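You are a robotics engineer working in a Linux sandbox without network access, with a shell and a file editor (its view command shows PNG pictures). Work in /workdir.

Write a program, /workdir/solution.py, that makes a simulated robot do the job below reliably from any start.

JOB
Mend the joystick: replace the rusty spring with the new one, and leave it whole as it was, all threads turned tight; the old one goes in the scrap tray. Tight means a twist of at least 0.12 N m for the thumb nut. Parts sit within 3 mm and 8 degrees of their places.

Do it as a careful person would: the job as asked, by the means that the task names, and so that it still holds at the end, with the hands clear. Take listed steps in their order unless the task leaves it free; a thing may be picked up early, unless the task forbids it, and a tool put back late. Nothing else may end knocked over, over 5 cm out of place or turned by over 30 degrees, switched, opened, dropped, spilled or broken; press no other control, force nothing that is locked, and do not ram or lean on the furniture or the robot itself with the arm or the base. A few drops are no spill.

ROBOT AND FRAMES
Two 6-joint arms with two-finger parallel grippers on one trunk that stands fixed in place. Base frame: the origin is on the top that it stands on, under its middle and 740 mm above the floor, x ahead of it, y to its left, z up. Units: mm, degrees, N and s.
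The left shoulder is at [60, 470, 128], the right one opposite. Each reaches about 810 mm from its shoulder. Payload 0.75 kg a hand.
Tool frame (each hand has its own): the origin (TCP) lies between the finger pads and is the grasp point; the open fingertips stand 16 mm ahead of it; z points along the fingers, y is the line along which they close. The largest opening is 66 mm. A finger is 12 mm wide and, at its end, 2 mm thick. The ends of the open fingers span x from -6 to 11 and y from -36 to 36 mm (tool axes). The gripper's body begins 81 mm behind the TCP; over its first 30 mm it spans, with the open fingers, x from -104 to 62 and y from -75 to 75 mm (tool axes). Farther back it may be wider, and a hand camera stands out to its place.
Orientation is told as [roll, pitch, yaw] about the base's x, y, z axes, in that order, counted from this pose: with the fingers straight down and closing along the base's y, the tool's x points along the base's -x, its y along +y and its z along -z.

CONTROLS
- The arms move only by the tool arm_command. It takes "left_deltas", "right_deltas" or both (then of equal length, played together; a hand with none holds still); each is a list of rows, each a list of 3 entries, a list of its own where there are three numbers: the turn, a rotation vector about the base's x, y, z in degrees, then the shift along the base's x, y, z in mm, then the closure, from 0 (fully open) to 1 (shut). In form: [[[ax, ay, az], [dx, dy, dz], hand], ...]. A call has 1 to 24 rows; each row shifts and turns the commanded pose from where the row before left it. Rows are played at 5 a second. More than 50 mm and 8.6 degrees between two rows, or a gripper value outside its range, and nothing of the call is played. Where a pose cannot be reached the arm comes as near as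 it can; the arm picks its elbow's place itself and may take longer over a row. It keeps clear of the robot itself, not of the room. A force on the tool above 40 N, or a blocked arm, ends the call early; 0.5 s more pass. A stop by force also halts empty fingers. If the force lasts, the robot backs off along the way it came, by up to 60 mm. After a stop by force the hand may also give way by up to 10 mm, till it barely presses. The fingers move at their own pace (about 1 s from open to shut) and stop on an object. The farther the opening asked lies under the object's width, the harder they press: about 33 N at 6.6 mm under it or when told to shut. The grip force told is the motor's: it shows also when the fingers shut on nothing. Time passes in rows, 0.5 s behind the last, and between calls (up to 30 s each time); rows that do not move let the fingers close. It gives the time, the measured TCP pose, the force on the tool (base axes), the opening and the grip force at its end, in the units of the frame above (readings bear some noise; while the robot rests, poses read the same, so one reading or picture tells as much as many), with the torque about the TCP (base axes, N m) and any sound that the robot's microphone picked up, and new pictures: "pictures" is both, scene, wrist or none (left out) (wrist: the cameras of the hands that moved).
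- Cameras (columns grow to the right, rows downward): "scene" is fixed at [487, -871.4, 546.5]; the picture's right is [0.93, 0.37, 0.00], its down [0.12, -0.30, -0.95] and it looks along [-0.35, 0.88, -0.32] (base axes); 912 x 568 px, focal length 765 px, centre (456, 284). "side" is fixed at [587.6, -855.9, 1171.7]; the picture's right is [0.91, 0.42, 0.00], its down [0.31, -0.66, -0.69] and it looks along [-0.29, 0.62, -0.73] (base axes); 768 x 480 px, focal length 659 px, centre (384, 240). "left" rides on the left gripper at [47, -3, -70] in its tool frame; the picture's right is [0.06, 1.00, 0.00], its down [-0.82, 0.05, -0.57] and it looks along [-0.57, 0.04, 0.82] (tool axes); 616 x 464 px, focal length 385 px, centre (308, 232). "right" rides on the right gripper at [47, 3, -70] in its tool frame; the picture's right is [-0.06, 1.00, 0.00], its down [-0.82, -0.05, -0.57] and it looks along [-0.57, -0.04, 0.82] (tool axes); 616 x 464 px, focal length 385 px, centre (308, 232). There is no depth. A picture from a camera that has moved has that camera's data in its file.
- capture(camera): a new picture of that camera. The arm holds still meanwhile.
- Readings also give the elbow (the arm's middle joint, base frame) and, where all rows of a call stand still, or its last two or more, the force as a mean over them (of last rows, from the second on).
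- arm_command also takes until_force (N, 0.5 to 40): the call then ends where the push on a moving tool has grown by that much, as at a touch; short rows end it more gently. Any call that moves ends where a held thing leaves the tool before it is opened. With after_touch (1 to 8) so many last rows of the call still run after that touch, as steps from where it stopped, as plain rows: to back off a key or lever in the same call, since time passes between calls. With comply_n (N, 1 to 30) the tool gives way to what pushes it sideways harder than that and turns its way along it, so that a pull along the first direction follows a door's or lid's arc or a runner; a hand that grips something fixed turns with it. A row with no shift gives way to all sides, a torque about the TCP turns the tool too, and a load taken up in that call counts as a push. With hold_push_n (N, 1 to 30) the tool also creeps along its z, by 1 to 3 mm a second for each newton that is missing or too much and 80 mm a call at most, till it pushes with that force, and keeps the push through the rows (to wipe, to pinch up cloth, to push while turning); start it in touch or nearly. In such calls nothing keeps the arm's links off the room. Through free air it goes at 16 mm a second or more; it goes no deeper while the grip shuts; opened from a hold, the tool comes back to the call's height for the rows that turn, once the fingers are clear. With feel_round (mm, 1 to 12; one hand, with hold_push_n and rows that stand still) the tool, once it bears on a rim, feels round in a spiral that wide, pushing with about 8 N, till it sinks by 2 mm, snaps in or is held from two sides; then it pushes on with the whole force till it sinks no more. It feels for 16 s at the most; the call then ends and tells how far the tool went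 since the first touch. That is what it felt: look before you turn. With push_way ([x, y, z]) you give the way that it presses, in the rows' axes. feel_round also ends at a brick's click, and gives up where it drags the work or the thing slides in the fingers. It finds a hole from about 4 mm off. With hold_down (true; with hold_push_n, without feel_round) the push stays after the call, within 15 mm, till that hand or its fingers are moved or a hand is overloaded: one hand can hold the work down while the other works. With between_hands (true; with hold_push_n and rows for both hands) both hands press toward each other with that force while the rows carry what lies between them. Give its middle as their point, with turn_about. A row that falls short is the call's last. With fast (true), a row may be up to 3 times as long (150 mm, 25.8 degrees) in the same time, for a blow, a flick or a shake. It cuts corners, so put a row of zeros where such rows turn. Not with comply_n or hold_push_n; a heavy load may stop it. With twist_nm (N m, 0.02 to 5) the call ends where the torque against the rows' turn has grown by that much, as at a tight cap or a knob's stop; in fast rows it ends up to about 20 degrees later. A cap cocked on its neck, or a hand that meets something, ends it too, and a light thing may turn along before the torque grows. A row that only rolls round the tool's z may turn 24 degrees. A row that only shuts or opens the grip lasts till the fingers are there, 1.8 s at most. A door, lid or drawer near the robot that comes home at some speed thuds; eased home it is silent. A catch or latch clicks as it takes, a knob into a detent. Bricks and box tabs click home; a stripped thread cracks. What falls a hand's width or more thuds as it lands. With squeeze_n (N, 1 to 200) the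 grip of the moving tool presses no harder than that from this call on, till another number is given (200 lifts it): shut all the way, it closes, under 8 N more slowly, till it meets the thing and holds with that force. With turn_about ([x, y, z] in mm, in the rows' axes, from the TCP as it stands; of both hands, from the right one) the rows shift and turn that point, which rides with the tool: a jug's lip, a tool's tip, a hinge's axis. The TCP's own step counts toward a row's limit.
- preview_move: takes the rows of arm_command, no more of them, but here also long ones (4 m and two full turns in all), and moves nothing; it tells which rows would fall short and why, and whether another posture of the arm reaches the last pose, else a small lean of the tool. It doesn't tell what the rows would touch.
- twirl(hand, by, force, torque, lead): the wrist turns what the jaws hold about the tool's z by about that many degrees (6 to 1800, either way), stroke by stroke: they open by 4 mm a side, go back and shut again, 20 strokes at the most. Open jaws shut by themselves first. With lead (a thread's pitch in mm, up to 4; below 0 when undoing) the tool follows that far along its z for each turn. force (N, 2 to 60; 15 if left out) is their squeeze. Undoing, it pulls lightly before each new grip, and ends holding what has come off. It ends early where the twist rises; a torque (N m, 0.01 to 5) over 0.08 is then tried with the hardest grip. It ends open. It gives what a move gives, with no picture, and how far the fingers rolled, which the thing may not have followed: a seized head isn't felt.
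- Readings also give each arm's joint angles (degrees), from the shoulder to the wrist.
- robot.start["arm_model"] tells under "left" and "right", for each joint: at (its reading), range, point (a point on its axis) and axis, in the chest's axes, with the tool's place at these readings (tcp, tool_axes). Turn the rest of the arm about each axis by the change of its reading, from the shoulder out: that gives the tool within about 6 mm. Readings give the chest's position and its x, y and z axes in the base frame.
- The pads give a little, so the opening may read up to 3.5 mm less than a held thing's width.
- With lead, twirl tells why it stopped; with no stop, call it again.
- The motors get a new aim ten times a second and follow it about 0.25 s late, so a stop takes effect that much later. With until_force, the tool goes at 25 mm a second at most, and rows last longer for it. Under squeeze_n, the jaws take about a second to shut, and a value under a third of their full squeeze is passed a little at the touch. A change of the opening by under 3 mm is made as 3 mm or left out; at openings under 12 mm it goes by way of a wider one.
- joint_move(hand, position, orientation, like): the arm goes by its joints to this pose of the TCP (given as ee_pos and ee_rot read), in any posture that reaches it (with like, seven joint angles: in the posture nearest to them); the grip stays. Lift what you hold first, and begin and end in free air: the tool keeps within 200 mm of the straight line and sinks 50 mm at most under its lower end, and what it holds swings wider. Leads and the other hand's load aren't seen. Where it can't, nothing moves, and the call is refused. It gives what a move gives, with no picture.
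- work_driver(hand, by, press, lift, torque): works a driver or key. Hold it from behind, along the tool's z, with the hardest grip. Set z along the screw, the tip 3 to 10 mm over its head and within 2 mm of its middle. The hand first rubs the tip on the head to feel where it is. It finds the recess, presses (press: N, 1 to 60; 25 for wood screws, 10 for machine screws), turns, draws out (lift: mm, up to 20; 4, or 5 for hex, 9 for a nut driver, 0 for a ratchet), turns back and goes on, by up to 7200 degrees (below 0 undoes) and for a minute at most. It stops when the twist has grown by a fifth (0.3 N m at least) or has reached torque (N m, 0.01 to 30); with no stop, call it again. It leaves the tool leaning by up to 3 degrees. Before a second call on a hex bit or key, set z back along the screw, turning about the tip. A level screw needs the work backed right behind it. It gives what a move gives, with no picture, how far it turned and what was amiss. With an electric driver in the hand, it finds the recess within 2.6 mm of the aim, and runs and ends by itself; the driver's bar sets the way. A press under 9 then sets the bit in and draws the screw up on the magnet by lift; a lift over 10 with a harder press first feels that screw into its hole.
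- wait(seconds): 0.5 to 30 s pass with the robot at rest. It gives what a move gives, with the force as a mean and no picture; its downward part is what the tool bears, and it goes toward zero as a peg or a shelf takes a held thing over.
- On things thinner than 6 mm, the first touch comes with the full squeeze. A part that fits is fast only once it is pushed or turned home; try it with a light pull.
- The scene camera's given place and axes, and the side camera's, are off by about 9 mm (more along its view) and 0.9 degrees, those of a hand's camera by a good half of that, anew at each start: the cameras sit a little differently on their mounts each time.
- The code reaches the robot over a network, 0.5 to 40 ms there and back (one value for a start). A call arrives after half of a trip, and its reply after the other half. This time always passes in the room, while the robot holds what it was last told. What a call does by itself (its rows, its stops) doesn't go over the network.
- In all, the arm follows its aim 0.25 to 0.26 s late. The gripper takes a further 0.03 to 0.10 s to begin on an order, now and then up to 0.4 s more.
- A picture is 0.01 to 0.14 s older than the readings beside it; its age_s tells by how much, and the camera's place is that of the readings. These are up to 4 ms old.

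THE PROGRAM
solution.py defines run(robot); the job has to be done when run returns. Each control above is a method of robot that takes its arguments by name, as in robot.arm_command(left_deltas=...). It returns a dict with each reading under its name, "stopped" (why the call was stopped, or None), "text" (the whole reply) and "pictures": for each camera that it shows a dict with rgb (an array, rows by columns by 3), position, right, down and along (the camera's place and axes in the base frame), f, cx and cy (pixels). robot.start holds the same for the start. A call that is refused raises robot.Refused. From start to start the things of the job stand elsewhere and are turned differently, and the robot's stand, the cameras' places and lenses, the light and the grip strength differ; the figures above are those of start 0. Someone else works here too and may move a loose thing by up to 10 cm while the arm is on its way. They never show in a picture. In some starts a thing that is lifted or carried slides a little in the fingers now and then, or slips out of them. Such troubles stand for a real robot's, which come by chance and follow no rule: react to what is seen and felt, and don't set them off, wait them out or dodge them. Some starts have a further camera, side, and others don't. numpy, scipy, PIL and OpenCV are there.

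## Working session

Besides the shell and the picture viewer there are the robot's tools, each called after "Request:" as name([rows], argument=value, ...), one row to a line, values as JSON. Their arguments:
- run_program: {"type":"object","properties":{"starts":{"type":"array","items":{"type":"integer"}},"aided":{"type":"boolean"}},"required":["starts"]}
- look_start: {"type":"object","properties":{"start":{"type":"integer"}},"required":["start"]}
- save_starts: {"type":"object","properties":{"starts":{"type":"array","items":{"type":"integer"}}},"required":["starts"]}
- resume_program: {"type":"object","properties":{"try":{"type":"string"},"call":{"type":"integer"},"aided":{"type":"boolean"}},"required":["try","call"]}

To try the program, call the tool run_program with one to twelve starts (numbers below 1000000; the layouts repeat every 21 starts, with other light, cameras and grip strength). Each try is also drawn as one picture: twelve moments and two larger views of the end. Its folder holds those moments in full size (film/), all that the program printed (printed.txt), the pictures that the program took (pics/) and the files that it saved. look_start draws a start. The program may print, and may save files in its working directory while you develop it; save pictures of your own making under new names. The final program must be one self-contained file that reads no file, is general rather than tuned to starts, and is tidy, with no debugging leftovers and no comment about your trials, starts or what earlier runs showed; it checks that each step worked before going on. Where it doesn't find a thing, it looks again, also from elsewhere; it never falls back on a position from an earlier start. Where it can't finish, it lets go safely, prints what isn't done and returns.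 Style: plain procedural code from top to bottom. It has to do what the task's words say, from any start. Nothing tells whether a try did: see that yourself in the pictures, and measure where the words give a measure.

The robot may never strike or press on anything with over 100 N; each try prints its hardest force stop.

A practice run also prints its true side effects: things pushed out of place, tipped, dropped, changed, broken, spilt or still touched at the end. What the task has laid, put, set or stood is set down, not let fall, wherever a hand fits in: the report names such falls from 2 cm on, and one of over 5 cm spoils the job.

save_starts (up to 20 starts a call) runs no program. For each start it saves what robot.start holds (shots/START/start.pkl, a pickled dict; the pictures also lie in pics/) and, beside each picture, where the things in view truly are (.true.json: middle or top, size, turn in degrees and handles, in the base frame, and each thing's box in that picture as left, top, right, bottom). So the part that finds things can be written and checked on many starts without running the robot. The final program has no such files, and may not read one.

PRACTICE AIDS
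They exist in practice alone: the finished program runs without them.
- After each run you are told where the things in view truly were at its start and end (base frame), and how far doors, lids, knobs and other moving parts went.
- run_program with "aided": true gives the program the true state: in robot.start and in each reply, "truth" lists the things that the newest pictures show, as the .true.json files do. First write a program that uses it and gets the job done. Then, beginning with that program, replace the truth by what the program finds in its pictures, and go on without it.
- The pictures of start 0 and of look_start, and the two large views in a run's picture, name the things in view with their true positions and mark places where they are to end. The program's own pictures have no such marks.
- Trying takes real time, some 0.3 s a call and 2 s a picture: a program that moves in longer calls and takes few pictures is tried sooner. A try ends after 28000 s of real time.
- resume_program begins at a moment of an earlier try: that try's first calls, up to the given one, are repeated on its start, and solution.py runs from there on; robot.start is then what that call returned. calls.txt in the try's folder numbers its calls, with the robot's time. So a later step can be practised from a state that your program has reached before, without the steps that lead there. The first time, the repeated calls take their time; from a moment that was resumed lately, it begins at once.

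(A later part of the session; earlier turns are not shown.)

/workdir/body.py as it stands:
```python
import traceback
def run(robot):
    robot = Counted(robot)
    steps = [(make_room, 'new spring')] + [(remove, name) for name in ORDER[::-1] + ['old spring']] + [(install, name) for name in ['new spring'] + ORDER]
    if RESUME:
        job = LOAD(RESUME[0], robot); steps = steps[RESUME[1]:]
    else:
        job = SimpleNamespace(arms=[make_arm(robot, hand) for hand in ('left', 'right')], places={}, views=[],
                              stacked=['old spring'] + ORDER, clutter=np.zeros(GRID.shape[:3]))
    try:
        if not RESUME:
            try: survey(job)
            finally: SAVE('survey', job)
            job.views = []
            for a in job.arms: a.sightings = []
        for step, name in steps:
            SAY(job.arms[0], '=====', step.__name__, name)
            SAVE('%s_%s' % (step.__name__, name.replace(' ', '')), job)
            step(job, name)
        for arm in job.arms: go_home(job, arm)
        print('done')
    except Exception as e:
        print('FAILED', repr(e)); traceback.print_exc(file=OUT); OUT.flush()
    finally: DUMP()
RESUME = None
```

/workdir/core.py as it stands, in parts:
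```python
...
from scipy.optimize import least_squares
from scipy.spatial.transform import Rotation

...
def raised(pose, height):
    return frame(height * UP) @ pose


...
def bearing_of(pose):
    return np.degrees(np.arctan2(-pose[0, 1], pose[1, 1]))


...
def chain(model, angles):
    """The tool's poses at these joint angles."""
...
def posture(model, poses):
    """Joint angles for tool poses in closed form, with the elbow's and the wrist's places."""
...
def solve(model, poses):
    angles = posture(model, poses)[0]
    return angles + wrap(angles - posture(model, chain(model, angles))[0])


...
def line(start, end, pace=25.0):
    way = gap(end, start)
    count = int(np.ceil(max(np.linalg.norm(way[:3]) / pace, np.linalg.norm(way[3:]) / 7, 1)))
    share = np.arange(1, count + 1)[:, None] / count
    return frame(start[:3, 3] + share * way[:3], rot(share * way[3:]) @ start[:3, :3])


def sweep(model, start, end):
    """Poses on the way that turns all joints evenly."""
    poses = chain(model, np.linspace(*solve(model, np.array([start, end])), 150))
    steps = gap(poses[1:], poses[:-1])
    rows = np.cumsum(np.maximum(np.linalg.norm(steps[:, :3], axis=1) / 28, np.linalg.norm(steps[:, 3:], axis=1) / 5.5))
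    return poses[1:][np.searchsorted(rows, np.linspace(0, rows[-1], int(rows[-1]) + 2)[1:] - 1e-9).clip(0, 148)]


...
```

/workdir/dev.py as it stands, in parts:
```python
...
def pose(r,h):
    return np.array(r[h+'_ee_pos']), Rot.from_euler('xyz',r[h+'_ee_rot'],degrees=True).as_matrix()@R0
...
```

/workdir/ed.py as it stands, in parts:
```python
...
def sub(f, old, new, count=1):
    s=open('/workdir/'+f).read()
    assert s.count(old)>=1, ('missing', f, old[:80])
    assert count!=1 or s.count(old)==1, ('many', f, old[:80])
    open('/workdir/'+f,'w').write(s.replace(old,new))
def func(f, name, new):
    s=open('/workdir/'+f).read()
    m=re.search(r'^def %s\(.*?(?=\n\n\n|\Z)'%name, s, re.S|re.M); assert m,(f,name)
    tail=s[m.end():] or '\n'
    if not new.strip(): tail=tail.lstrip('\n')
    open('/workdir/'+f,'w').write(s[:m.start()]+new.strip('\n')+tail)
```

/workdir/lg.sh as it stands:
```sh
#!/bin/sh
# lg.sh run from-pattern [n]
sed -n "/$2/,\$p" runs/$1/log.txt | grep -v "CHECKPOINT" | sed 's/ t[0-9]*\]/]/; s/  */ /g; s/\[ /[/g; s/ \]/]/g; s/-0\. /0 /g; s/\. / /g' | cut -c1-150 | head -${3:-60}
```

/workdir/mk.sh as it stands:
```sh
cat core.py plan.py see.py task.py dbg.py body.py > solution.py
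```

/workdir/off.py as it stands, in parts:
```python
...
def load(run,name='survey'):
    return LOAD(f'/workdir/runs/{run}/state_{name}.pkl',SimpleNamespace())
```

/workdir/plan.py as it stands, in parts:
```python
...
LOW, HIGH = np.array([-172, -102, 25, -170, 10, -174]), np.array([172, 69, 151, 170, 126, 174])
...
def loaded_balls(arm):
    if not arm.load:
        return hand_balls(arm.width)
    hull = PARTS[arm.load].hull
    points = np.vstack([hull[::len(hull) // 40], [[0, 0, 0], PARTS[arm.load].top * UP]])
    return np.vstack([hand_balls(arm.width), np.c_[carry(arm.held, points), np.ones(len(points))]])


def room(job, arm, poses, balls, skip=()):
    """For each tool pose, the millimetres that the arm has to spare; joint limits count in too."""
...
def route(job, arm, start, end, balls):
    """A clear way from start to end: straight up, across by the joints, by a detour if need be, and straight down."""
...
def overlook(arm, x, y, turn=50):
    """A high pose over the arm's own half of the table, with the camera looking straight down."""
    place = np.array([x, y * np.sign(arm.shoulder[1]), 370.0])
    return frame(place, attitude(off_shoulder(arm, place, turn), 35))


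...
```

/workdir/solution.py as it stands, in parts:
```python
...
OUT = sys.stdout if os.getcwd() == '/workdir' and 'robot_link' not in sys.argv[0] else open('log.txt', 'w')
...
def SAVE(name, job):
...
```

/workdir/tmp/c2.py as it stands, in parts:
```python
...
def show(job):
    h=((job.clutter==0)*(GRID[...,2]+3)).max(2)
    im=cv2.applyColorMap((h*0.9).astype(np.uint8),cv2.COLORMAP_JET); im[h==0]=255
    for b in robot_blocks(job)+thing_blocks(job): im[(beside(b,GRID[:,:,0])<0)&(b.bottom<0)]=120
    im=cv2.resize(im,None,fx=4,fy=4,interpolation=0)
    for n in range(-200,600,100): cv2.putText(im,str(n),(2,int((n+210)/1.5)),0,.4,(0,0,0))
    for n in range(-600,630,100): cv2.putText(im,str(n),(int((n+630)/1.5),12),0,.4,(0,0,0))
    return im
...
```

```bash
cd /workdir && cat off.py ed.py tmp/c2.py; cat > tmp/r5.py <<'E'
import sys; sys.path.insert(0,'/workdir')
exec(open('/workdir/off.py').read())
job = load('031_start5','remove_oldspring')
arm = [a for a in job.arms if a.hand=='left'][0]
print(arm.pose[:3,3], bearing_of(arm.pose), arm.angles)
balls = loaded_balls(arm)
for h in (0, 15, 35, 70, 120, 180, 240, 300):
    p = raised(arm.pose,h); print(h, room(job,arm,p,balls), posture(arm.model,p)[0]-arm.offsets)
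t = overlook(arm,300,420)
print(solve(arm.model,t))
for k,v in job.places.items(): print(k, v[:3,3])
E
python3 tmp/r5.py
```

```text
import json,glob,pickle,time
for f in ('core','plan','see','task','dbg'): exec(open(f'/workdir/{f}.py').read())
LOG=lambda *a:None
DBG.save=False
def arms_of(s):
    rb=SimpleNamespace(start=pickle.load(open(f'/workdir/shots/{s}/start.pkl','rb')))
    return [make_arm(rb,h) for h in('left','right')]
def load(run,name='survey'):
    return LOAD(f'/workdir/runs/{run}/state_{name}.pkl',SimpleNamespace())
import re
def sub(f, old, new, count=1):
    s=open('/workdir/'+f).read()
    assert s.count(old)>=1, ('missing', f, old[:80])
    assert count!=1 or s.count(old)==1, ('many', f, old[:80])
    open('/workdir/'+f,'w').write(s.replace(old,new))
def func(f, name, new):
    s=open('/workdir/'+f).read()
    m=re.search(r'^def %s\(.*?(?=\n\n\n|\Z)'%name, s, re.S|re.M); assert m,(f,name)
    tail=s[m.end():] or '\n'
    if not new.strip(): tail=tail.lstrip('\n')
    open('/workdir/'+f,'w').write(s[:m.start()]+new.strip('\n')+tail)
exec(open('/workdir/off.py').read())
ims=[]
def show(job):
    h=((job.clutter==0)*(GRID[...,2]+3)).max(2)
    im=cv2.applyColorMap((h*0.9).astype(np.uint8),cv2.COLORMAP_JET); im[h==0]=255
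    for b in robot_blocks(job)+thing_blocks(job): im[(beside(b,GRID[:,:,0])<0)&(b.bottom<0)]=120
    im=cv2.resize(im,None,fx=4,fy=4,interpolation=0)
    for n in range(-200,600,100): cv2.putText(im,str(n),(2,int((n+210)/1.5)),0,.4,(0,0,0))
    for n in range(-600,630,100): cv2.putText(im,str(n),(int((n+630)/1.5),12),0,.4,(0,0,0))
    return im
if __name__=='__main__':
  for r in ('029_start0','029_start3','029_start5'):
    job = load(r); calibrate(job)
    for a in job.arms: learn_table(job,a); print(a.table_green)
    t=time.time()
    print(find_loose(job,job.views,'tray'), find_loose(job,job.views,'new spring'), time.time()-t)
    map_clutter(job); print(time.time()-t)
    ims.append(show(job))
  cv2.imwrite('tmp/m.png',np.vstack([np.hstack(ims[:2]),np.hstack([ims[2],ims[2]*0])]))
[138.4 316.5  66.3] -49.784339850387525 [ 56.4   5.9 128.1   7.3  90.2   7.9]
0 38.65718902389545 [ 56.4   5.9 128.1   7.3  90.2   8. ]
15 38.228199464317754 [ 56.4   3.8 127.2   7.3  93.2   8.2]
35 38.228199464317754 [ 56.4   1.2 125.7   7.3  97.3   8.6]
70 40.498275841567434 [ 56.4  -2.7 122.5   7.4 104.3   9.2]
120 46.917678627795425 [ 56.4  -6.9 116.6   7.7 114.3  10.1]
180 2.48164609685233 [ 56.4  -9.6 107.7   8.3 125.9  11.4]
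240 -225.51296567392114 [ 56.4 -10.1  96.7   9.5 137.3  13.1]
300 -457.41498993290975 [ 56.4  -8.3  83.2  11.6 148.9  15.8]
[-15.4 -27.5  95.6  34.7 100.8 112.9]
joystick [154.6  51.9   0. ]
tray [  80.2 -252.3   -0. ]
new spring [ 18.9 250.   -0. ]
cap [ 40.5 161.2  -0. ]
nut [ 79.3 -90.6   0. ]
head [ 24.2 108.3   0. ]
grip [276.1  90.6  -0. ]
rest [ 348.5 -143.5   -0. ]
collar [240.2 289.3  -0. ]
cup [132. 324.  -0.]
```

```bash
cd /workdir && cat >> tmp/r5.py <<'E'
a = raised(arm.pose,120)
p = sweep(arm.model,a,t)
r = room(job,arm,p,balls)
for q,x in zip(p,r): print(q[:3,3], round(x,1), posture(arm.model,q)[0]-arm.offsets)
print(route(job,arm,arm.pose,t,balls) is None)
exec(open('tmp/c2.py').read().split("if __name__")[0].split('\n',1)[1])
cv2.imwrite('tmp/m.png',show(job))
E
python3 tmp/r5.py | tail -40
```

```text
new spring [ 18.9 250.   -0. ]
cap [ 40.5 161.2  -0. ]
nut [ 79.3 -90.6   0. ]
head [ 24.2 108.3   0. ]
grip [276.1  90.6  -0. ]
rest [ 348.5 -143.5   -0. ]
collar [240.2 289.3  -0. ]
cup [132. 324.  -0.]
[144.2 315.3 189.5] 28.0 [ 54.   -7.6 115.9   8.7 113.9  13.6]
[150.3 314.4 193. ] 12.9 [ 51.5  -8.3 115.2   9.7 113.4  17.2]
[156.5 313.8 196.7] -1.4 [ 49.1  -9.  114.6  10.7 113.   20.7]
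[161.6 313.5 199.8] -11.2 [ 47.1  -9.6 114.   11.5 112.7  23.5]
[168.1 313.3 203.9] -21.6 [ 44.7 -10.3 113.3  12.4 112.2  27.1]
[174.7 313.6 208.2] -32.0 [ 42.3 -11.  112.6  13.4 111.8  30.6]
[181.5 314.1 212.7] -32.0 [ 39.8 -11.7 111.9  14.4 111.4  34.1]
[186.9 314.8 216.5] -32.0 [ 37.9 -12.3 111.4  15.2 111.   36.9]
[193.8 316.  221.4] -32.0 [ 35.4 -13.  110.7  16.2 110.6  40.5]
[200.7 317.6 226.6] -26.0 [ 33.  -13.7 110.   17.2 110.2  44. ]
[206.2 319.1 230.9] -19.7 [ 31.  -14.2 109.4  18.  109.9  46.8]
[213.1 321.4 236.4] -11.8 [ 28.6 -15.  108.7  18.9 109.4  50.3]
[219.9 324.1 242.1] -4.1 [ 26.2 -15.7 108.   19.9 109.   53.9]
[226.7 327.1 248.1] 3.4 [ 23.7 -16.4 107.4  20.9 108.6  57.4]
[232.  329.8 253. ] 9.3 [ 21.8 -16.9 106.8  21.7 108.2  60.2]
[238.5 333.5 259.3] 2.0 [ 19.3 -17.7 106.1  22.7 107.8  63.7]
[244.9 337.6 265.8] 3.9 [ 16.9 -18.4 105.4  23.7 107.4  67.3]
[251.  342.1 272.5] -0.3 [ 14.5 -19.1 104.7  24.7 107.   70.8]
[255.7 345.9 277.9] 0.5 [ 12.5 -19.6 104.2  25.4 106.6  73.6]
[261.4 351.  284.9] 4.3 [ 10.1 -20.3 103.5  26.4 106.2  77.1]
[266.8 356.4 292.1] 0.7 [  7.6 -21.1 102.8  27.4 105.8  80.7]
[271.9 362.  299.5] 4.6 [  5.2 -21.8 102.1  28.4 105.4  84.2]
[276.6 368.  307. ] 12.4 [  2.8 -22.5 101.4  29.4 104.9  87.7]
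[281.  374.1 314.6] 20.3 [  0.3 -23.2 100.7  30.4 104.5  91.2]
[285.  380.5 322.4] 28.3 [ -2.1 -23.9 100.   31.4 104.1  94.8]
[288.  385.8 328.8] 34.8 [ -4.1 -24.5  99.5  32.2 103.7  97.6]
[291.2 392.4 336.8] 43.0 [ -6.5 -25.2  98.8  33.1 103.3 101.1]
[294.1 399.2 344.9] 51.3 [ -8.9 -25.9  98.1  34.1 102.9 104.7]
[296.5 406.1 353.2] 59.6 [-11.4 -26.6  97.4  35.1 102.5 108.2]
[298.5 413.1 361.6] 67.9 [-13.8 -27.3  96.7  36.1 102.  111.7]
[300. 420. 370.] 76.3 [-16.3 -28.   96.   37.1 101.6 115.2]
True
```

View /workdir/tmp/m.png

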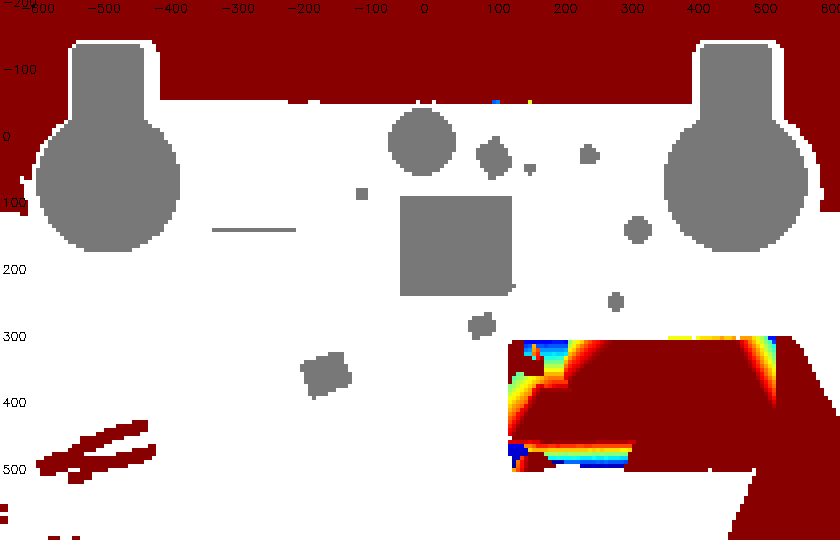

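```bash
cd /workdir && cat > tmp/e1.py <<'E'
import sys; sys.path.insert(0,'/workdir')
from ed import *
sub('core.py','from scipy.spatial.transform import Rotation','from scipy.sparse.csgraph import dijkstra\nfrom scipy.spatial.transform import Rotation')
func('plan.py','route','''
def exits(spare, pose):
    """Roomy poses straight above pose that can be reached from it."""
    least = min(spare(pose) - 2, 8)
    tops = [raised(pose, h) for h in (0, 15, 35, 70, 120, 180, 240, 300) if h == 0 or pose[2, 3] + h < 420]
    return [top for top in tops if spare(top) > 12 and spare(line(pose, top, 12)).min() > least]


def crossing(arm, spare, a, b):
    path = sweep(arm.model, a, b)
    away = np.linalg.norm(path[:, None, :3, 3] - [a[:3, 3], b[:3, 3]], axis=2)
    needed = np.minimum((spare(np.array([a, b])) + 0.1 * away).min(1) - 3, 22)
    return path if (spare(path) > needed).all() else None


def route(job, arm, start, end, balls):
    """A clear way from start to end: straight up, across by the joints, with detours if need be, and straight down."""
    spare = lambda poses: room(job, arm, poses, balls)
    ups, downs = exits(spare, start), exits(spare, end)
    if not (ups and downs):
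        return None
    strays = np.random.default_rng(0).normal(size=(100, 3, 6)) * np.linspace(0.2, 1.3, 100)[:, None, None] * [20, 25, 25, 30, 30, 20]
    vias = np.linspace(*solve(arm.model, np.array([ups[-1], downs[-1]])), 3) + strays
    vias = chain(arm.model, np.clip(vias.reshape(-1, 6), LOW + 3, HIGH - 3))
    stops = np.array([start, end, *ups, *downs, *vias[(spare(vias) > 30) & (vias[:, 2, 3] > 150) & (vias[:, 2, 2] < -0.3)][:40]])
    angles = solve(arm.model, stops) * [1, 1, 1, 0.5, 0.5, 0.3]
    cost = np.linalg.norm(angles[:, None] - angles, axis=2) + 40
    cost[:2], cost[:, :2] = np.inf, np.inf
    cost[0, 2:2 + len(ups)] = [1 + 0.2 * (up - start)[2, 3] for up in ups]
    cost[2 + len(ups):2 + len(ups) + len(downs), 1] = [1 + 0.2 * (down - end)[2, 3] for down in downs]
    legs = {}
    while len(legs) < 250:
        before, way = dijkstra(cost, indices=0, return_predecessors=True)[1], [1]
        while way[0] > 0:
            way.insert(0, before[way[0]])
        if way[0] < 0:
            break
        pairs = list(zip(way[1:-2], way[2:-1]))
        for a, b in pairs:
            if (a, b) not in legs:
                legs[a, b] = crossing(arm, spare, stops[a], stops[b])
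            if legs[a, b] is None:
                cost[a, b] = np.inf
                break
        else:
            return np.concatenate([line(start, stops[way[1]]), *(legs[pair] for pair in pairs), line(stops[way[-2]], end)])
    return None
''')
E
python3 tmp/e1.py; cat > tmp/r5.py <<'E'
exec(open('/workdir/off.py').read())
job = load('031_start5','remove_oldspring')
arm = [a for a in job.arms if a.hand=='left'][0]
balls = loaded_balls(arm)
t = overlook(arm,300,420)
t0=time.time(); p=route(job,arm,arm.pose,t,balls); print(time.time()-t0)
r = room(job,arm,p,balls)
for q,x in list(zip(p,r))[::3]: print(q[:3,3], round(x,1), posture(arm.model,q)[0]-arm.offsets)
t0=time.time(); p=route(job,arm,t,overlook(arm,200,280),balls); print(time.time()-t0, len(p))
E
python3 tmp/r5.py
```

```text
1.2255263328552246
[138.4 316.5  66.3] 38.7 [ 56.4   5.9 128.1   7.3  90.2   8. ]
[117.5 271.3 131.9] 51.3 [ 56.4  -1.2 120.6  19.8  99.6   3.4]
[ 94.4 246.3 205.7] 64.9 [ 56.3  -7.6 113.7  31.3 108.2  -0.7]
[ 88.6 241.3 259.3] 67.5 [ 53.9 -12.  108.6  38.4 113.3   0.8]
[118.7 242.2 270.9] 35.5 [ 47.1 -13.3 106.5  38.3 112.7  12.3]
[148.5 247.6 283.2] 33.8 [ 40.3 -14.6 104.3  38.3 112.   23.8]
[175.2 256.4 295.2] 29.3 [ 33.9 -15.8 102.4  38.2 111.5  34.5]
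[202.3 269.9 308.6] 43.7 [ 27.1 -17.  100.2  38.2 110.9  46. ]
[225.4 285.7 321.6] 57.7 [ 20.8 -18.2  98.2  38.2 110.3  56.7]
[247.4 306.  336.1] 60.0 [ 14.  -19.5  96.1  38.1 109.7  68.2]
[264.9 327.3 350. ] 62.1 [  7.6 -20.7  94.1  38.1 109.1  78.9]
[280.  352.4 365.3] 75.0 [  0.8 -22.   92.   38.1 108.5  90.4]
[290.5 377.  379.8] 88.3 [ -5.5 -23.2  90.   38.1 108.  101. ]
[297.7 404.3 395.8] 102.9 [-12.4 -24.4  87.8  38.  107.3 112.5]
[300.  420.  387.5] 93.8 [-16.3 -26.7  91.4  37.5 104.3 117.1]
0.05915427207946777 10
```

```bash
cd /workdir && python3 - <<'E'
from ed import *
sub('body.py',"print('FAILED', repr(e)); traceback.print_exc(file=OUT); OUT.flush()","print('FAILED', repr(e), step.__name__ if 'step' in dir() else '', name if 'name' in dir() else '', robot.n); traceback.print_exc(file=OUT); OUT.flush()\n        SAVE('failed', job)\n        for c in ('scene', 'left', 'right'): robot.capture(camera=c)")
E
sh mk.sh && python3 -c "import ast;ast.parse(open('solution.py').read())"
```

```text
(no output)
```

Request:
run_program(starts=[2,4,5,6,7,8,9,10])

```text
start 2: the program ran to its end; ended at 127 s after 110 calls; force stops 0; side effects: none; picture: runs/032_start2/film.png
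truly, at the start (base frame, mm): new spring middle [135.0, 337.0, 15.0], turned -89.0 degrees; spring cup middle [100.0, 150.0, 88.0], turned -90.0 degrees; spacer collar middle [100.0, 150.0, 104.0], turned -90.0 degrees; hand rest middle [100.0, 150.0, 120.0], turned -90.0 degrees; rubber grip middle [100.0, 150.0, 158.0], turned -90.0 degrees; stick head middle [98.0, 150.0, 204.0], turned -90.0 degrees; thumb nut middle [100.0, 150.0, 229.0], turned -90.0 degrees; end cap middle [100.0, 150.0, 246.0], turned -90.0 degrees; rusty spring middle [100.0, 150.0, 65.0], turned -90.0 degrees; scrap top [30.0, -150.0, 4.0], turned -90.0 degrees; pliers middle [403.0, -393.0, 8.0], turned -75.0 degrees; joystick leaflet middle [480.0, 418.0, 133.0], turned -93.0 degrees; torch middle [550.0, -350.0, 22.0], turned -100.0 degrees; joystick base middle [100.0, 150.0, 123.0], turned -90.0 degrees
truly, at the end (base frame, mm): new spring middle [135.0, 337.0, 15.0], turned -89.0 degrees; spring cup middle [100.0, 150.0, 88.0], turned -90.0 degrees; spacer collar middle [100.0, 150.0, 104.0], turned -90.0 degrees; hand rest middle [100.0, 150.0, 120.0], turned -90.0 degrees; rubber grip middle [100.0, 150.0, 158.0], turned -90.0 degrees; stick head middle [98.0, 150.0, 204.0], turned -90.0 degrees; thumb nut middle [100.0, 150.0, 229.0], turned -90.0 degrees; end cap middle [100.0, 150.0, 246.0], turned -90.0 degrees; rusty spring middle [100.0, 150.0, 65.0], turned -90.0 degrees; scrap top [30.0, -150.0, 4.0], turned -90.0 degrees; joystick leaflet middle [480.0, 418.0, 133.0], turned -93.0 degrees; scrap tray middle [30.0, -150.0, 13.0], turned -90.0 degrees
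FAILED Trouble('the joystick was not found')   107

start 4: the program ran to its end; ended at 1244 s after 986 calls; force stops 0; side effects: none; picture: runs/032_start4/film.png
truly, at the start (base frame, mm): new spring middle [36.0, 299.0, 15.0], turned -126.0 degrees; spring cup middle [150.0, 100.0, 88.0], turned -90.0 degrees; spacer collar middle [150.0, 100.0, 104.0], turned -90.0 degrees; hand rest middle [150.0, 100.0, 120.0], turned -90.0 degrees; rubber grip middle [150.0, 100.0, 158.0], turned -90.0 degrees; stick head middle [148.0, 100.0, 204.0], turned -90.0 degrees; thumb nut middle [150.0, 100.0, 229.0], turned -90.0 degrees; end cap middle [150.0, 100.0, 246.0], turned -90.0 degrees; rusty spring middle [150.0, 100.0, 65.0], turned -90.0 degrees; scrap top [80.0, -200.0, 4.0], turned -90.0 degrees; pliers middle [453.0, -443.0, 8.0], turned -75.0 degrees; joystick leaflet middle [387.0, 506.0, 133.0], turned -72.0 degrees; joystick base middle [150.0, 100.0, 123.0], turned -90.0 degrees; torch middle [600.0, -400.0, 22.0], turned -100.0 degrees
truly, at the end (base frame, mm): new spring middle [148.0, 107.0, 65.0], turned -105.0 degrees; spring cup middle [147.0, 107.0, 88.0], turned -91.0 degrees; hand rest middle [147.0, 108.0, 120.0], turned -91.0 degrees; rubber grip middle [147.0, 108.0, 158.0], turned -91.0 degrees; stick head middle [146.0, 108.0, 204.0], turned -92.0 degrees; thumb nut middle [147.0, 108.0, 229.0], turned 121.0 degrees; end cap middle [147.0, 108.0, 246.0], turned -68.0 degrees; rusty spring middle [67.0, -200.0, 19.0], turned -41.0 degrees; scrap top [80.0, -200.0, 4.0], turned -90.0 degrees; joystick leaflet middle [387.0, 506.0, 133.0], turned -72.0 degrees; pliers middle [453.0, -443.0, 8.0], turned -75.0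 degrees
done

start 5: the program ran to its end; ended at 1413 s after 1062 calls; force stops 0; side effects: none; picture: runs/032_start5/film.png
truly, at the start (base frame, mm): new spring middle [14.0, 248.0, 15.0], turned -48.0 degrees; spring cup middle [150.0, 50.0, 88.0], turned -90.0 degrees; spacer collar middle [150.0, 50.0, 104.0], turned -90.0 degrees; hand rest middle [150.0, 50.0, 120.0], turned -90.0 degrees; rubber grip middle [150.0, 50.0, 158.0], turned -90.0 degrees; stick head middle [148.0, 50.0, 204.0], turned -90.0 degrees; thumb nut middle [150.0, 50.0, 229.0], turned -90.0 degrees; end cap middle [150.0, 50.0, 246.0], turned -90.0 degrees; rusty spring middle [150.0, 50.0, 65.0], turned -90.0 degrees; scrap top [80.0, -250.0, 4.0], turned -90.0 degrees; joystick leaflet middle [383.0, 339.0, 133.0], turned -89.0 degrees; pliers middle [453.0, -493.0, 8.0], turned -75.0 degrees; joystick base middle [150.0, 50.0, 123.0], turned -90.0 degrees; torch middle [600.0, -450.0, 22.0], turned -100.0 degrees; scrap tray middle [80.0, -250.0, 13.0], turned -90.0 degrees
truly, at the end (base frame, mm): new spring middle [146.0, 60.0, 65.0], turned 112.0 degrees; spring cup middle [146.0, 61.0, 88.0], turned -95.0 degrees; spacer collar middle [145.0, 60.0, 104.0], turned -98.0 degrees; hand rest middle [146.0, 60.0, 120.0], turned -93.0 degrees; rubber grip middle [145.0, 60.0, 158.0], turned -94.0 degrees; stick head middle [144.0, 61.0, 204.0], turned -93.0 degrees; thumb nut middle [146.0, 60.0, 229.0], turned 116.0 degrees; end cap middle [146.0, 60.0, 246.0], turned -95.0 degrees; rusty spring middle [68.0, -250.0, 19.0], turned -60.0 degrees; scrap top [80.0, -250.0, 4.0], turned -90.0 degrees; joystick leaflet middle [383.0, 339.0, 133.0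], turned -89.0 degrees; pliers middle [453.0, -493.0, 8.0], turned -75.0 degrees
done

start 6: the program ran to its end; ended at 741 s after 583 calls; force stops 0; side effects: none; picture: runs/032_start6/film.png
truly, at the start (base frame, mm): new spring middle [78.0, 340.0, 15.0], turned 112.0 degrees; spring cup middle [150.0, 150.0, 88.0], turned -90.0 degrees; spacer collar middle [150.0, 150.0, 104.0], turned -90.0 degrees; hand rest middle [150.0, 150.0, 120.0], turned -90.0 degrees; rubber grip middle [150.0, 150.0, 158.0], turned -90.0 degrees; stick head middle [148.0, 150.0, 204.0], turned -90.0 degrees; thumb nut middle [150.0, 150.0, 229.0], turned -90.0 degrees; end cap middle [150.0, 150.0, 246.0], turned -90.0 degrees; rusty spring middle [150.0, 150.0, 65.0], turned -90.0 degrees; joystick leaflet middle [480.0, 362.0, 133.0], turned -105.0 degrees; pliers middle [453.0, -393.0, 8.0], turned -75.0 degrees; joystick base middle [150.0, 150.0, 123.0], turned -90.0 degrees; torch middle [600.0, -350.0, 22.0], turned -100.0 degrees
truly, at the end (base frame, mm): new spring middle [78.0, 340.0, 15.0], turned 112.0 degrees; spring cup middle [169.0, 305.0, 8.0], turned -49.0 degrees; spacer collar middle [223.0, -38.0, 8.0], turned -50.0 degrees; hand rest middle [239.0, 467.0, 8.0], turned 140.0 degrees; rubber grip middle [278.0, 178.0, 30.0], turned 59.0 degrees; stick head middle [113.0, -21.0, 16.0], turned -61.0 degrees; thumb nut middle [296.0, 19.0, 8.0], turned 137.0 degrees; end cap middle [296.0, 89.0, 8.0], turned -62.0 degrees; rusty spring middle [80.0, -150.0, 19.0], turned 1.0 degrees; scrap top [80.0, -150.0, 4.0], turned -90.0 degrees; joystick base middle [150.0, 150.0, 123.0], turned -90.0 degrees; pliers middle [453.0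, -393.0, 8.0], turned -75.0 degrees; joystick leaflet middle [480.0, 362.0, 133.0], turned -105.0 degrees
FAILED Trouble('the left arm has no clear way to its next place') install new spring 580

start 7: the program ran to its end; ended at 1349 s after 1016 calls; force stops 0; side effects: none; picture: runs/032_start7/film.png
truly, at the start (base frame, mm): new spring middle [143.0, 226.0, 15.0], turned 92.0 degrees; spring cup middle [150.0, 100.0, 88.0], turned -90.0 degrees; spacer collar middle [150.0, 100.0, 104.0], turned -90.0 degrees; hand rest middle [150.0, 100.0, 120.0], turned -90.0 degrees; rubber grip middle [150.0, 100.0, 158.0], turned -90.0 degrees; stick head middle [148.0, 100.0, 204.0], turned -90.0 degrees; thumb nut middle [150.0, 100.0, 229.0], turned -90.0 degrees; end cap middle [150.0, 100.0, 246.0], turned -90.0 degrees; rusty spring middle [150.0, 100.0, 65.0], turned -90.0 degrees; scrap top [80.0, -200.0, 4.0], turned -90.0 degrees; joystick leaflet middle [390.0, 277.0, 133.0], turned -89.0 degrees; pliers middle [453.0, -443.0, 8.0], turned -75.0 degrees; joystick base middle [150.0, 100.0, 123.0], turned -90.0 degrees; torch middle [600.0, -400.0, 22.0], turned -100.0 degrees
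truly, at the end (base frame, mm): new spring middle [150.0, 107.0, 65.0], turned -138.0 degrees; spring cup middle [149.0, 107.0, 88.0], turned -93.0 degrees; spacer collar middle [150.0, 108.0, 104.0], turned -101.0 degrees; hand rest middle [150.0, 108.0, 120.0], turned -92.0 degrees; rubber grip middle [150.0, 108.0, 158.0], turned -92.0 degrees; stick head middle [148.0, 108.0, 204.0], turned -92.0 degrees; thumb nut middle [150.0, 107.0, 229.0], turned 122.0 degrees; end cap middle [150.0, 107.0, 246.0], turned -103.0 degrees; rusty spring middle [68.0, -199.0, 19.0], turned -40.0 degrees; scrap top [80.0, -200.0, 4.0], turned -90.0 degrees; joystick leaflet middle [390.0, 277.0, 133.0], turned -89.0 degrees; pliers middle [453.0, -443.0, 8.0], turned -75.0 degrees
done

start 8: the program ran to its end; ended at 1694 s after 1430 calls; force stops 0; side effects: none; picture: runs/032_start8/film.png
truly, at the start (base frame, mm): new spring middle [21.0, 267.0, 15.0], turned -41.0 degrees; spring cup middle [150.0, 100.0, 88.0], turned -90.0 degrees; spacer collar middle [150.0, 100.0, 104.0], turned -90.0 degrees; hand rest middle [150.0, 100.0, 120.0], turned -90.0 degrees; rubber grip middle [150.0, 100.0, 158.0], turned -90.0 degrees; stick head middle [148.0, 100.0, 204.0], turned -90.0 degrees; thumb nut middle [150.0, 100.0, 229.0], turned -90.0 degrees; end cap middle [150.0, 100.0, 246.0], turned -90.0 degrees; rusty spring middle [150.0, 100.0, 65.0], turned -90.0 degrees; scrap top [80.0, -200.0, 4.0], turned -90.0 degrees; joystick leaflet middle [370.0, 342.0, 133.0], turned -83.0 degrees; pliers middle [453.0, -443.0, 8.0], turned -75.0 degrees; joystick base middle [150.0, 100.0, 123.0], turned -90.0 degrees; torch middle [600.0, -400.0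, 22.0], turned -100.0 degrees
truly, at the end (base frame, mm): new spring middle [155.0, 101.0, 65.0], turned 141.0 degrees; spring cup middle [153.0, 101.0, 88.0], turned -94.0 degrees; spacer collar middle [153.0, 101.0, 104.0], turned -92.0 degrees; hand rest middle [152.0, 102.0, 120.0], turned -89.0 degrees; rubber grip middle [151.0, 102.0, 158.0], turned -89.0 degrees; stick head middle [150.0, 101.0, 204.0], turned -89.0 degrees; thumb nut middle [152.0, 102.0, 229.0], turned 127.0 degrees; end cap middle [97.0, 231.0, 8.0], turned 71.0 degrees; rusty spring middle [68.0, -201.0, 19.0], turned -42.0 degrees; scrap top [80.0, -200.0, 4.0], turned -90.0 degrees; joystick base middle [152.0, 102.0, 123.0], turned -89.0 degrees; joystick leaflet middle [370.0, 342.0, 133.0], turned -83.0 degrees; scrap tray middle [80.0, -200.0, 13.0], turned -90.0 degrees; pliers middle [453.0, -443.0, 8.0], turned -75.0 degrees
FAILED Trouble('the nut does not tighten') install nut 1427

start 9: the program ran to its end; ended at 891 s after 681 calls; force stops 0; side effects: none; picture: runs/032_start9/film.png
truly, at the start (base frame, mm): new spring middle [265.0, -185.0, 15.0], turned 167.0 degrees; spring cup middle [150.0, 100.0, 88.0], turned 90.0 degrees; spacer collar middle [150.0, 100.0, 104.0], turned 90.0 degrees; hand rest middle [150.0, 100.0, 120.0], turned 90.0 degrees; rubber grip middle [150.0, 100.0, 158.0], turned 90.0 degrees; stick head middle [152.0, 100.0, 204.0], turned 90.0 degrees; thumb nut middle [150.0, 100.0, 229.0], turned 90.0 degrees; end cap middle [150.0, 100.0, 246.0], turned 90.0 degrees; rusty spring middle [150.0, 100.0, 65.0], turned 90.0 degrees; scrap top [220.0, 400.0, 4.0], turned 90.0 degrees; scrap tray middle [220.0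, 400.0, 13.0], turned 90.0 degrees; joystick base middle [150.0, 100.0, 123.0], turned 90.0 degrees
truly, at the end (base frame, mm): new spring middle [153.0, 102.0, 65.0], turned 26.0 degrees; spring cup middle [21.0, 180.0, 8.0], turned -80.0 degrees; spacer collar middle [4.0, 271.0, 8.0], turned -20.0 degrees; hand rest middle [-122.0, 288.0, 8.0], turned -40.0 degrees; rubber grip middle [110.0, -35.0, 30.0], turned 20.0 degrees; stick head middle [288.0, 180.0, 16.0], turned -100.0 degrees; thumb nut middle [218.0, 252.0, 8.0], turned -42.0 degrees; end cap middle [290.0, 53.0, 8.0], turned 17.0 degrees; rusty spring middle [207.0, 399.0, 19.0], turned 45.0 degrees; scrap top [220.0, 400.0, 4.0], turned 90.0 degrees; joystick base middle [152.0, 103.0, 123.0], turned 92.0 degrees; scrap tray middle [220.0, 400.0, 13.0], turned 90.0 degrees
FAILED Trouble('the right arm has no clear way back') install cup 678

start 10: the program ran to its end; ended at 1236 s after 956 calls; force stops 0; side effects: none; picture: runs/032_start10/film.png
truly, at the start (base frame, mm): new spring middle [-2.0, 213.0, 15.0], turned -1.0 degrees; spring cup middle [150.0, 100.0, 88.0], turned -90.0 degrees; spacer collar middle [150.0, 100.0, 104.0], turned -90.0 degrees; hand rest middle [150.0, 100.0, 120.0], turned -90.0 degrees; rubber grip middle [150.0, 100.0, 158.0], turned -90.0 degrees; stick head middle [148.0, 100.0, 204.0], turned -90.0 degrees; thumb nut middle [150.0, 100.0, 229.0], turned -90.0 degrees; end cap middle [150.0, 100.0, 246.0], turned -90.0 degrees; rusty spring middle [150.0, 100.0, 65.0], turned -90.0 degrees; scrap top [80.0, -200.0, 4.0], turned -90.0 degrees; pliers middle [453.0, -443.0, 8.0], turned -75.0 degrees; joystick leaflet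 middle [490.0, 379.0, 133.0], turned -73.0 degrees; joystick base middle [150.0, 100.0, 123.0], turned -90.0 degrees; torch middle [600.0, -400.0, 22.0], turned -100.0 degrees
truly, at the end (base frame, mm): new spring middle [151.0, 105.0, 65.0], turned -12.0 degrees; spring cup middle [151.0, 103.0, 88.0], turned -97.0 degrees; spacer collar middle [151.0, 103.0, 104.0], turned -98.0 degrees; hand rest middle [150.0, 103.0, 120.0], turned -90.0 degrees; rubber grip middle [150.0, 103.0, 158.0], turned -89.0 degrees; stick head middle [149.0, 103.0, 204.0], turned -89.0 degrees; thumb nut middle [150.0, 103.0, 229.0], turned 142.0 degrees; end cap middle [150.0, 103.0, 246.0], turned -95.0 degrees; rusty spring middle [68.0, -199.0, 19.0], turned -41.0 degrees; scrap top [80.0, -200.0, 4.0], turned -90.0 degrees; joystick leaflet middle [490.0, 379.0, 133.0], turned -73.0 degrees; pliers middle [453.0, -443.0, 8.0], turned -75.0 degrees
done
```

```bash
cd /workdir && echo == 2; sh lg.sh 032_start2 . 70 | grep -v "^ \|hint" | cut -c1-130; echo == 6; sh lg.sh 032_start6 "===== install new" 22; echo == 9; sh lg.sh 032_start9 "===== install cup" 14
```

```text
== 2
[l c60 v11] camera q 1.00 [-2.1 4 -3.1 -0.1 -0.1 0.2]
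[r c60 v11] camera q 0.98 [4.2 -9.7 0.9 0 -0.1 0.3]
[l c60 v11] no route to [340 370 370.] 55 room [76.4 -1.1]
[l c60 v11] no route to [460 170 370.] 38 room [76.4 -275.7]
[l c73 v13] no route to [170 30 370.] 19 room [75.9 -275.7]
[l c73 v13] no route to [370 -40 370.] 66 room [75.9 -275.7]
[r c73 v13] no route to [340 -370 370.] -55 room [74.7 -1.7]
[r c73 v13] no route to [460 -170 370.] -38 room [74.7 -275.2]
[r c86 v15] no route to [170 -30 370.] -19 room [74.7 -275.2]
[r c86 v15] no route to [370 40 370.] -66 room [74.7 -275.2]
[l c86 v15] camera q 1.00 [-2.1 4 -3.1 -0.1 -0.1 0.2]
[r c86 v15] camera q 0.98 [4.2 -9.7 0.9 0 -0.1 0.3]
[l c86 v15] no route to [260 460 370.] 52 room [76.3 -188.4]
[l c86 v15] no route to [380 260 370.] 22 room [76.3 -457.7]
[l c86 v15] no route to [160 320 370.] 29 room [76.3 -21.9]
[l c96 v16] no route to [90 120 370.] -10 room [76.4 -37.7]
[l c96 v16] no route to [290 50 370.] 44 room [76.4 -275.7]
[r c96 v16] no route to [260 -460 370.] -52 room [76.1 -188.9]
[r c96 v16] no route to [380 -260 370.] -22 room [76.1 -457.8]
[r c96 v16] no route to [160 -320 370.] -29 room [76.1 -22.5]
[r c107 v17] no route to [90 -120 370.] 10 room [76.5 -38.3]
[r c107 v17] no route to [290 -50 370.] -44 room [76.5 -275.2]
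[l c107 v17] camera q 1.00 [-2.1 4 -3.1 -0.1 -0.1 0.2]
[r c107 v17] camera q 0.98 [4.2 -9.7 0.9 0 -0.1 0.3]
Traceback (most recent call last):
<run_path>.Trouble: the joystick was not found
== 6
[l c551 v71] ===== install new spring
[l c565 v72] spot new spring [0.43, 0.78] [3.2 3 -3.6 0 0.1 -0.]
[l c575 v72] closed on new spring width 0.0 miss [1.6 0.9 -20.7 -0.1 -0.1 0.8] F [-1 -0.4 1.7]
[l c580 v72] preview left hand would fall short: row 1 (row 1: the arm would meet the robot's body; short by 6.0 mm and 1.0 degrees; another posture o
Traceback (most recent call last):
 File "solution.py", line 1520, in run
 step(job, name)
 ~~~~^^^^^^^^^^^
 File "solution.py", line 1454, in install
 arm = fetch(job, name)
 File "solution.py", line 1439, in fetch
 if holds and pick(job, arm, name, holds if PARTS[name].keyed else None):
 ~~~~^^^^^^^^^^^^^^^^^^^^^^^^^^^^^^^^^^^^^^^^^^^^^^^^^^^^^^
 File "solution.py", line 1143, in pick
 hold = come_over(job, arm, place, choices, 50)
 File "solution.py", line 684, in come_over
 raise Trouble('the %s arm has no clear way to its next place' % arm.hand)
<run_path>.Trouble: the left arm has no clear way to its next place
== 9
[l c677 v85] ===== install cup
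[r c678 v85] no route to [300 -420 370.] -118 room [-21.9 92.4]
[r c678 v85] no route to [260 -420 370.] -116 room [-21.9 112.2]
[r c678 v85] no route to [340 -420 370.] -120 room [-21.9 78.3]
Traceback (most recent call last):
 File "solution.py", line 1520, in run
 step(job, name)
 ~~~~^^^^^^^^^^^
 File "solution.py", line 1454, in install
 arm = fetch(job, name)
 File "solution.py", line 1439, in fetch
 if holds and pick(job, arm, name, holds if PARTS[name].keyed else None):
 ~~~~^^^^^^^^^^^^^^^^^^^^^^^^^^^^^^^^^^^^^^^^^^^^^^^^^^^^^^
 File "solution.py", line 1143, in pick
```

```bash
cd /workdir && sh lg.sh 032_start8 "===== install nut" 110 | grep -v " stick \|^ " | cut -c1-135
```

```text
[l c1204 v150] ===== install nut
[l c1210 v151] spot nut [0.96, 0.96] [0.2 -0.2 0.4 0 0 -0.]
[l c1216 v151] closed on nut width 19.5 miss [0.4 -0.7 0.5 -0.3 0 0.1] F [0.5 -1.2 -1.4]
[l c1218 v152] hold nut [0.87, 0.89] [0.6 -0.2 0 0 0.1 -0.]
[l c1224 v153] hold nut [0.92, 0.89] [0.1 -0.1 0.1 0.1 0 -0.]
[l c1227 v154] hold nut [0.93, 0.93] [0 0.2 -0.2 0.1 0 -0.]
[l c1230 v154] down 250.0 [-0.7 -1.1 0.5 -0.2 0 -0.1] F [-0.5 -0.6 -3.2]
[l c1232 v154] down 242.5 [-0.2 -1.3 5.2 -1.1 -0.2 -0.] F [0.5 -6.3 13.6]
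[l c1235 v155] hold nut [1.0, 0.97] [0 0 0.1 0.1 0 -0.]
[l c1241 v155] down 250.0 [0 0.8 -0.6 -0.2 -0.1 2.5] F [-0.6 2.2 -1.]
[l c1242 v155] down 242.5 [0.1 -0.1 1.2 0 0.1 2.7] F [0.8 -1.8 4.4]
[l c1243 v155] down 229.7 [0.6 0.2 -2 0.3 0 0.3] F [2.3 -9.2 5.3]
[l c1244 v155] down 226.0 [0.6 0.3 1.7 -0.1 -0.1 0.] F [2.3 -8.6 6.9]
[l c1248 v156] inspect nut q 0.87 [-0.7 0.3 7.3 -0.5 -0.2 -0.]
[l c1253 v157] inspect nut q 0.84 [0.6 -0.1 7.6 0 -0.1 -0.]
[l c1257 v157] nut grip miss [0.2 0.3 0.4 0.2 0.1 0.2] width 19.5 z 244.1
[l c1258 v157] stroke 0 turned -318 width 19.5 T [0.0, -0.26, 0.1] F [-0.7 -0.7 1.7]
[l c1262 v158] inspect nut q 0.81 [0.8 -0.1 7 0 -0.1 0.1]
[l c1266 v158] nut grip miss [-0.1 -0.2 -0.5 0 0.1 -0.3] width 19.8 z 245.0
[l c1267 v158] stroke 1 turned -319 width 19.5 T [0.07, -0.27, 0.12] F [-1.4 1.5 4.5]
[l c1271 v159] inspect nut q 0.91 [1.1 -2.6 6.4 -0.5 -0.1 0.1]
[l c1275 v159] nut grip miss [0.5 -0.1 -0.4 0 0 0.1] width 19.8 z 245.1
[l c1276 v159] stroke 2 turned -318 width 19.8 T [-0.01, -0.13, 0.08] F [-0.3 -1.6 0.]
[l c1280 v160] inspect nut q 0.89 [0.8 -3.6 6.1 -0.2 -0.2 -0.2]
[l c1284 v160] nut grip miss [-0.2 -0.5 0.1 -0.1 0 0.1] width 19.5 z 244.3
[l c1285 v160] stroke 3 turned -318 width 19.5 T [0.2, -0.25, 0.12] F [-1 -4 3.2]
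[l c1289 v161] inspect nut FAILED q 0.92
[l c1291 v162] inspect nut q 0.95 [0.8 -3.3 5.3 -0.2 -0.1 0.2]
[l c1298 v162] nut grip miss [-0.4 -0.6 -0.1 0 0.2 -0.1] width 19.8 z 244.8
[l c1299 v162] stroke 4 turned -318 width 19.8 T [0.28, -0.18, 0.14] F [-2.8 1.7 0.9]
[l c1303 v163] inspect nut q 0.86 [0.6 -3.9 3.7 0 -0.1 -0.8]
[l c1308 v163] nut grip miss [-0.1 0.1 -0.8 0.1 0.1 -0.] width 19.5 z 244.0
[l c1309 v163] stroke 5 turned -318 width 19.5 T [0.24, -0.25, 0.13] F [-2.3 -3.5 0.5]
[l c1313 v164] inspect nut q 0.74 [0.3 -4.3 2.2 0.1 -0.2 -0.1]
[l c1318 v164] nut grip miss [-0.5 0.5 -0.1 0.1 0 -0.] width 19.8 z 241.9
[l c1319 v164] !! stopped in row 21 (left hand): the torque grew by the amount asked; the commanded pose is now the me [] [150.3 98.9 2
[l c1319 v164] stroke 6 turned -280 width 18.9 T [-0.04, 0.05, -0.33] F [1.9 -2.3 1.8]
[l c1323 v165] inspect nut FAILED q 0.83
[l c1325 v166] inspect nut q 0.87 [0.7 -3.7 2.9 -0.1 -0.2 0.3]
[l c1331 v166] nut grip miss [0.2 -0.1 0 0 0.1 -0.1] width 19.5 z 242.6
[l c1332 v166] !! stopped in row 3 (left hand): the torque grew by the amount asked; the commanded pose is now the mea [] [145.5 99.7 2
[l c1332 v166] stroke 7 turned -6 width 19.2 T [0.11, -0.1, -0.27] F [1.5 -5 5.1]
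[l c1336 v167] inspect nut FAILED q 0.82
[l c1338 v168] inspect nut q 0.87 [0.8 -4.2 2.5 0 -0.2 -0.1]
[l c1345 v168] nut grip miss [0.4 -0.8 0.6 -0.3 -0.1 0.1] width 19.5 z 242.0
[l c1346 v168] !! stopped in row 3 (left hand): the torque grew by the amount asked; the commanded pose is now the mea [] [145.7 100.6 
[l c1346 v168] stroke 8 turned -8 width 19.5 T [0.12, -0.13, -0.19] F [2.5 -6.1 4.9]
[l c1350 v169] inspect nut FAILED q 0.84
[l c1352 v170] inspect nut FAILED q 0.82
[l c1354 v171] inspect nut q 0.88 [0.6 -4 2.6 0 -0.2 0.1]
[l c1359 v171] nut grip miss [0 -0.6 0.6 -0.3 0.2 0.] width 19.5 z 241.6
[l c1360 v171] !! stopped in row 3 (left hand): the torque grew by the amount asked; the commanded pose is now the mea [] [145.9 101.1 
[l c1360 v171] stroke 9 turned -8 width 19.5 T [0.11, -0.04, -0.23] F [2.4 -5.9 5.6]
[l c1364 v172] inspect nut FAILED q 0.78
[l c1366 v173] inspect nut FAILED q 0.84
[l c1368 v174] inspect nut q 0.89 [0.7 -3.3 2.7 -0.2 -0.1 0.1]
[l c1371 v174] nut grip miss [0.1 0.4 -0.2 -0.1 0.1 0.1] width 19.5 z 243.0
[l c1372 v174] !! stopped in row 4 (left hand): the torque grew by the amount asked; the commanded pose is now the mea [] [145.9 100.6 
[l c1372 v174] stroke 10 turned -9 width 19.5 T [0.09, -0.05, -0.14] F [2.7 -5.4 5.7]
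[l c1376 v175] inspect nut q 0.88 [0.9 -3.3 2.7 -0.3 -0.2 -0.3]
[l c1379 v175] nut grip miss [0.1 0 -0.3 -0.2 0 0.1] width 19.5 z 243.1
[l c1380 v175] !! stopped in row 3 (left hand): the torque grew by the amount asked; the commanded pose is now the mea [] [145.4 98.9 2
[l c1380 v175] stroke 11 turned -7 width 19.5 T [0.1, -0.04, -0.28] F [1.7 -3.2 2.6]
[l c1384 v176] inspect nut FAILED q 0.88
[l c1386 v177] inspect nut q 0.87 [0.8 -3.9 2.8 -0.1 -0.2 0.1]
[l c1393 v177] nut grip miss [-0.4 0.9 1.2 0.3 0 -0.1] width 19.5 z 241.3
[l c1394 v177] !! stopped in row 3 (left hand): the torque grew by the amount asked; the commanded pose is now the mea [] [145.6 99.4 2
[l c1394 v177] stroke 12 turned -7 width 19.5 T [0.11, -0.1, -0.24] F [2.1 -5.9 4.9]
[l c1398 v178] inspect nut FAILED q 0.87
[l c1400 v179] inspect nut q 0.86 [0.7 -4.1 2.6 0 -0.2 -0.1]
[l c1407 v179] nut grip miss [0 -0.3 -0.1 0.2 0 0.2] width 19.5 z 241.9
[l c1408 v179] !! stopped in row 3 (left hand): the torque grew by the amount asked; the commanded pose is now the mea [] [145.6 100.3 
[l c1408 v179] stroke 13 turned -5 width 19.5 T [0.12, -0.06, -0.27] F [2.2 -6.4 5.]
[l c1412 v180] inspect nut FAILED q 0.79
[l c1414 v181] inspect nut q 0.87 [0.7 -3.8 2.4 -0.1 -0.1 0.2]
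[l c1417 v181] nut grip miss [-0.2 -0.4 -0.9 -0.1 0.2 0.] width 19.5 z 243.0
[l c1418 v181] !! stopped in row 3 (left hand): the torque grew by the amount asked; the commanded pose is now the mea [] [145.7 101 24
[l c1418 v181] stroke 14 turned -6 width 19.5 T [0.11, -0.11, -0.27] F [1.7 -6.1 5.1]
[l c1422 v182] inspect nut q 0.80 [0.9 -3.2 2.8 -0.2 -0.1 -0.3]
[l c1425 v182] nut grip miss [0.5 -0.1 -0.3 0 0.1 0.1] width 19.5 z 242.7
```

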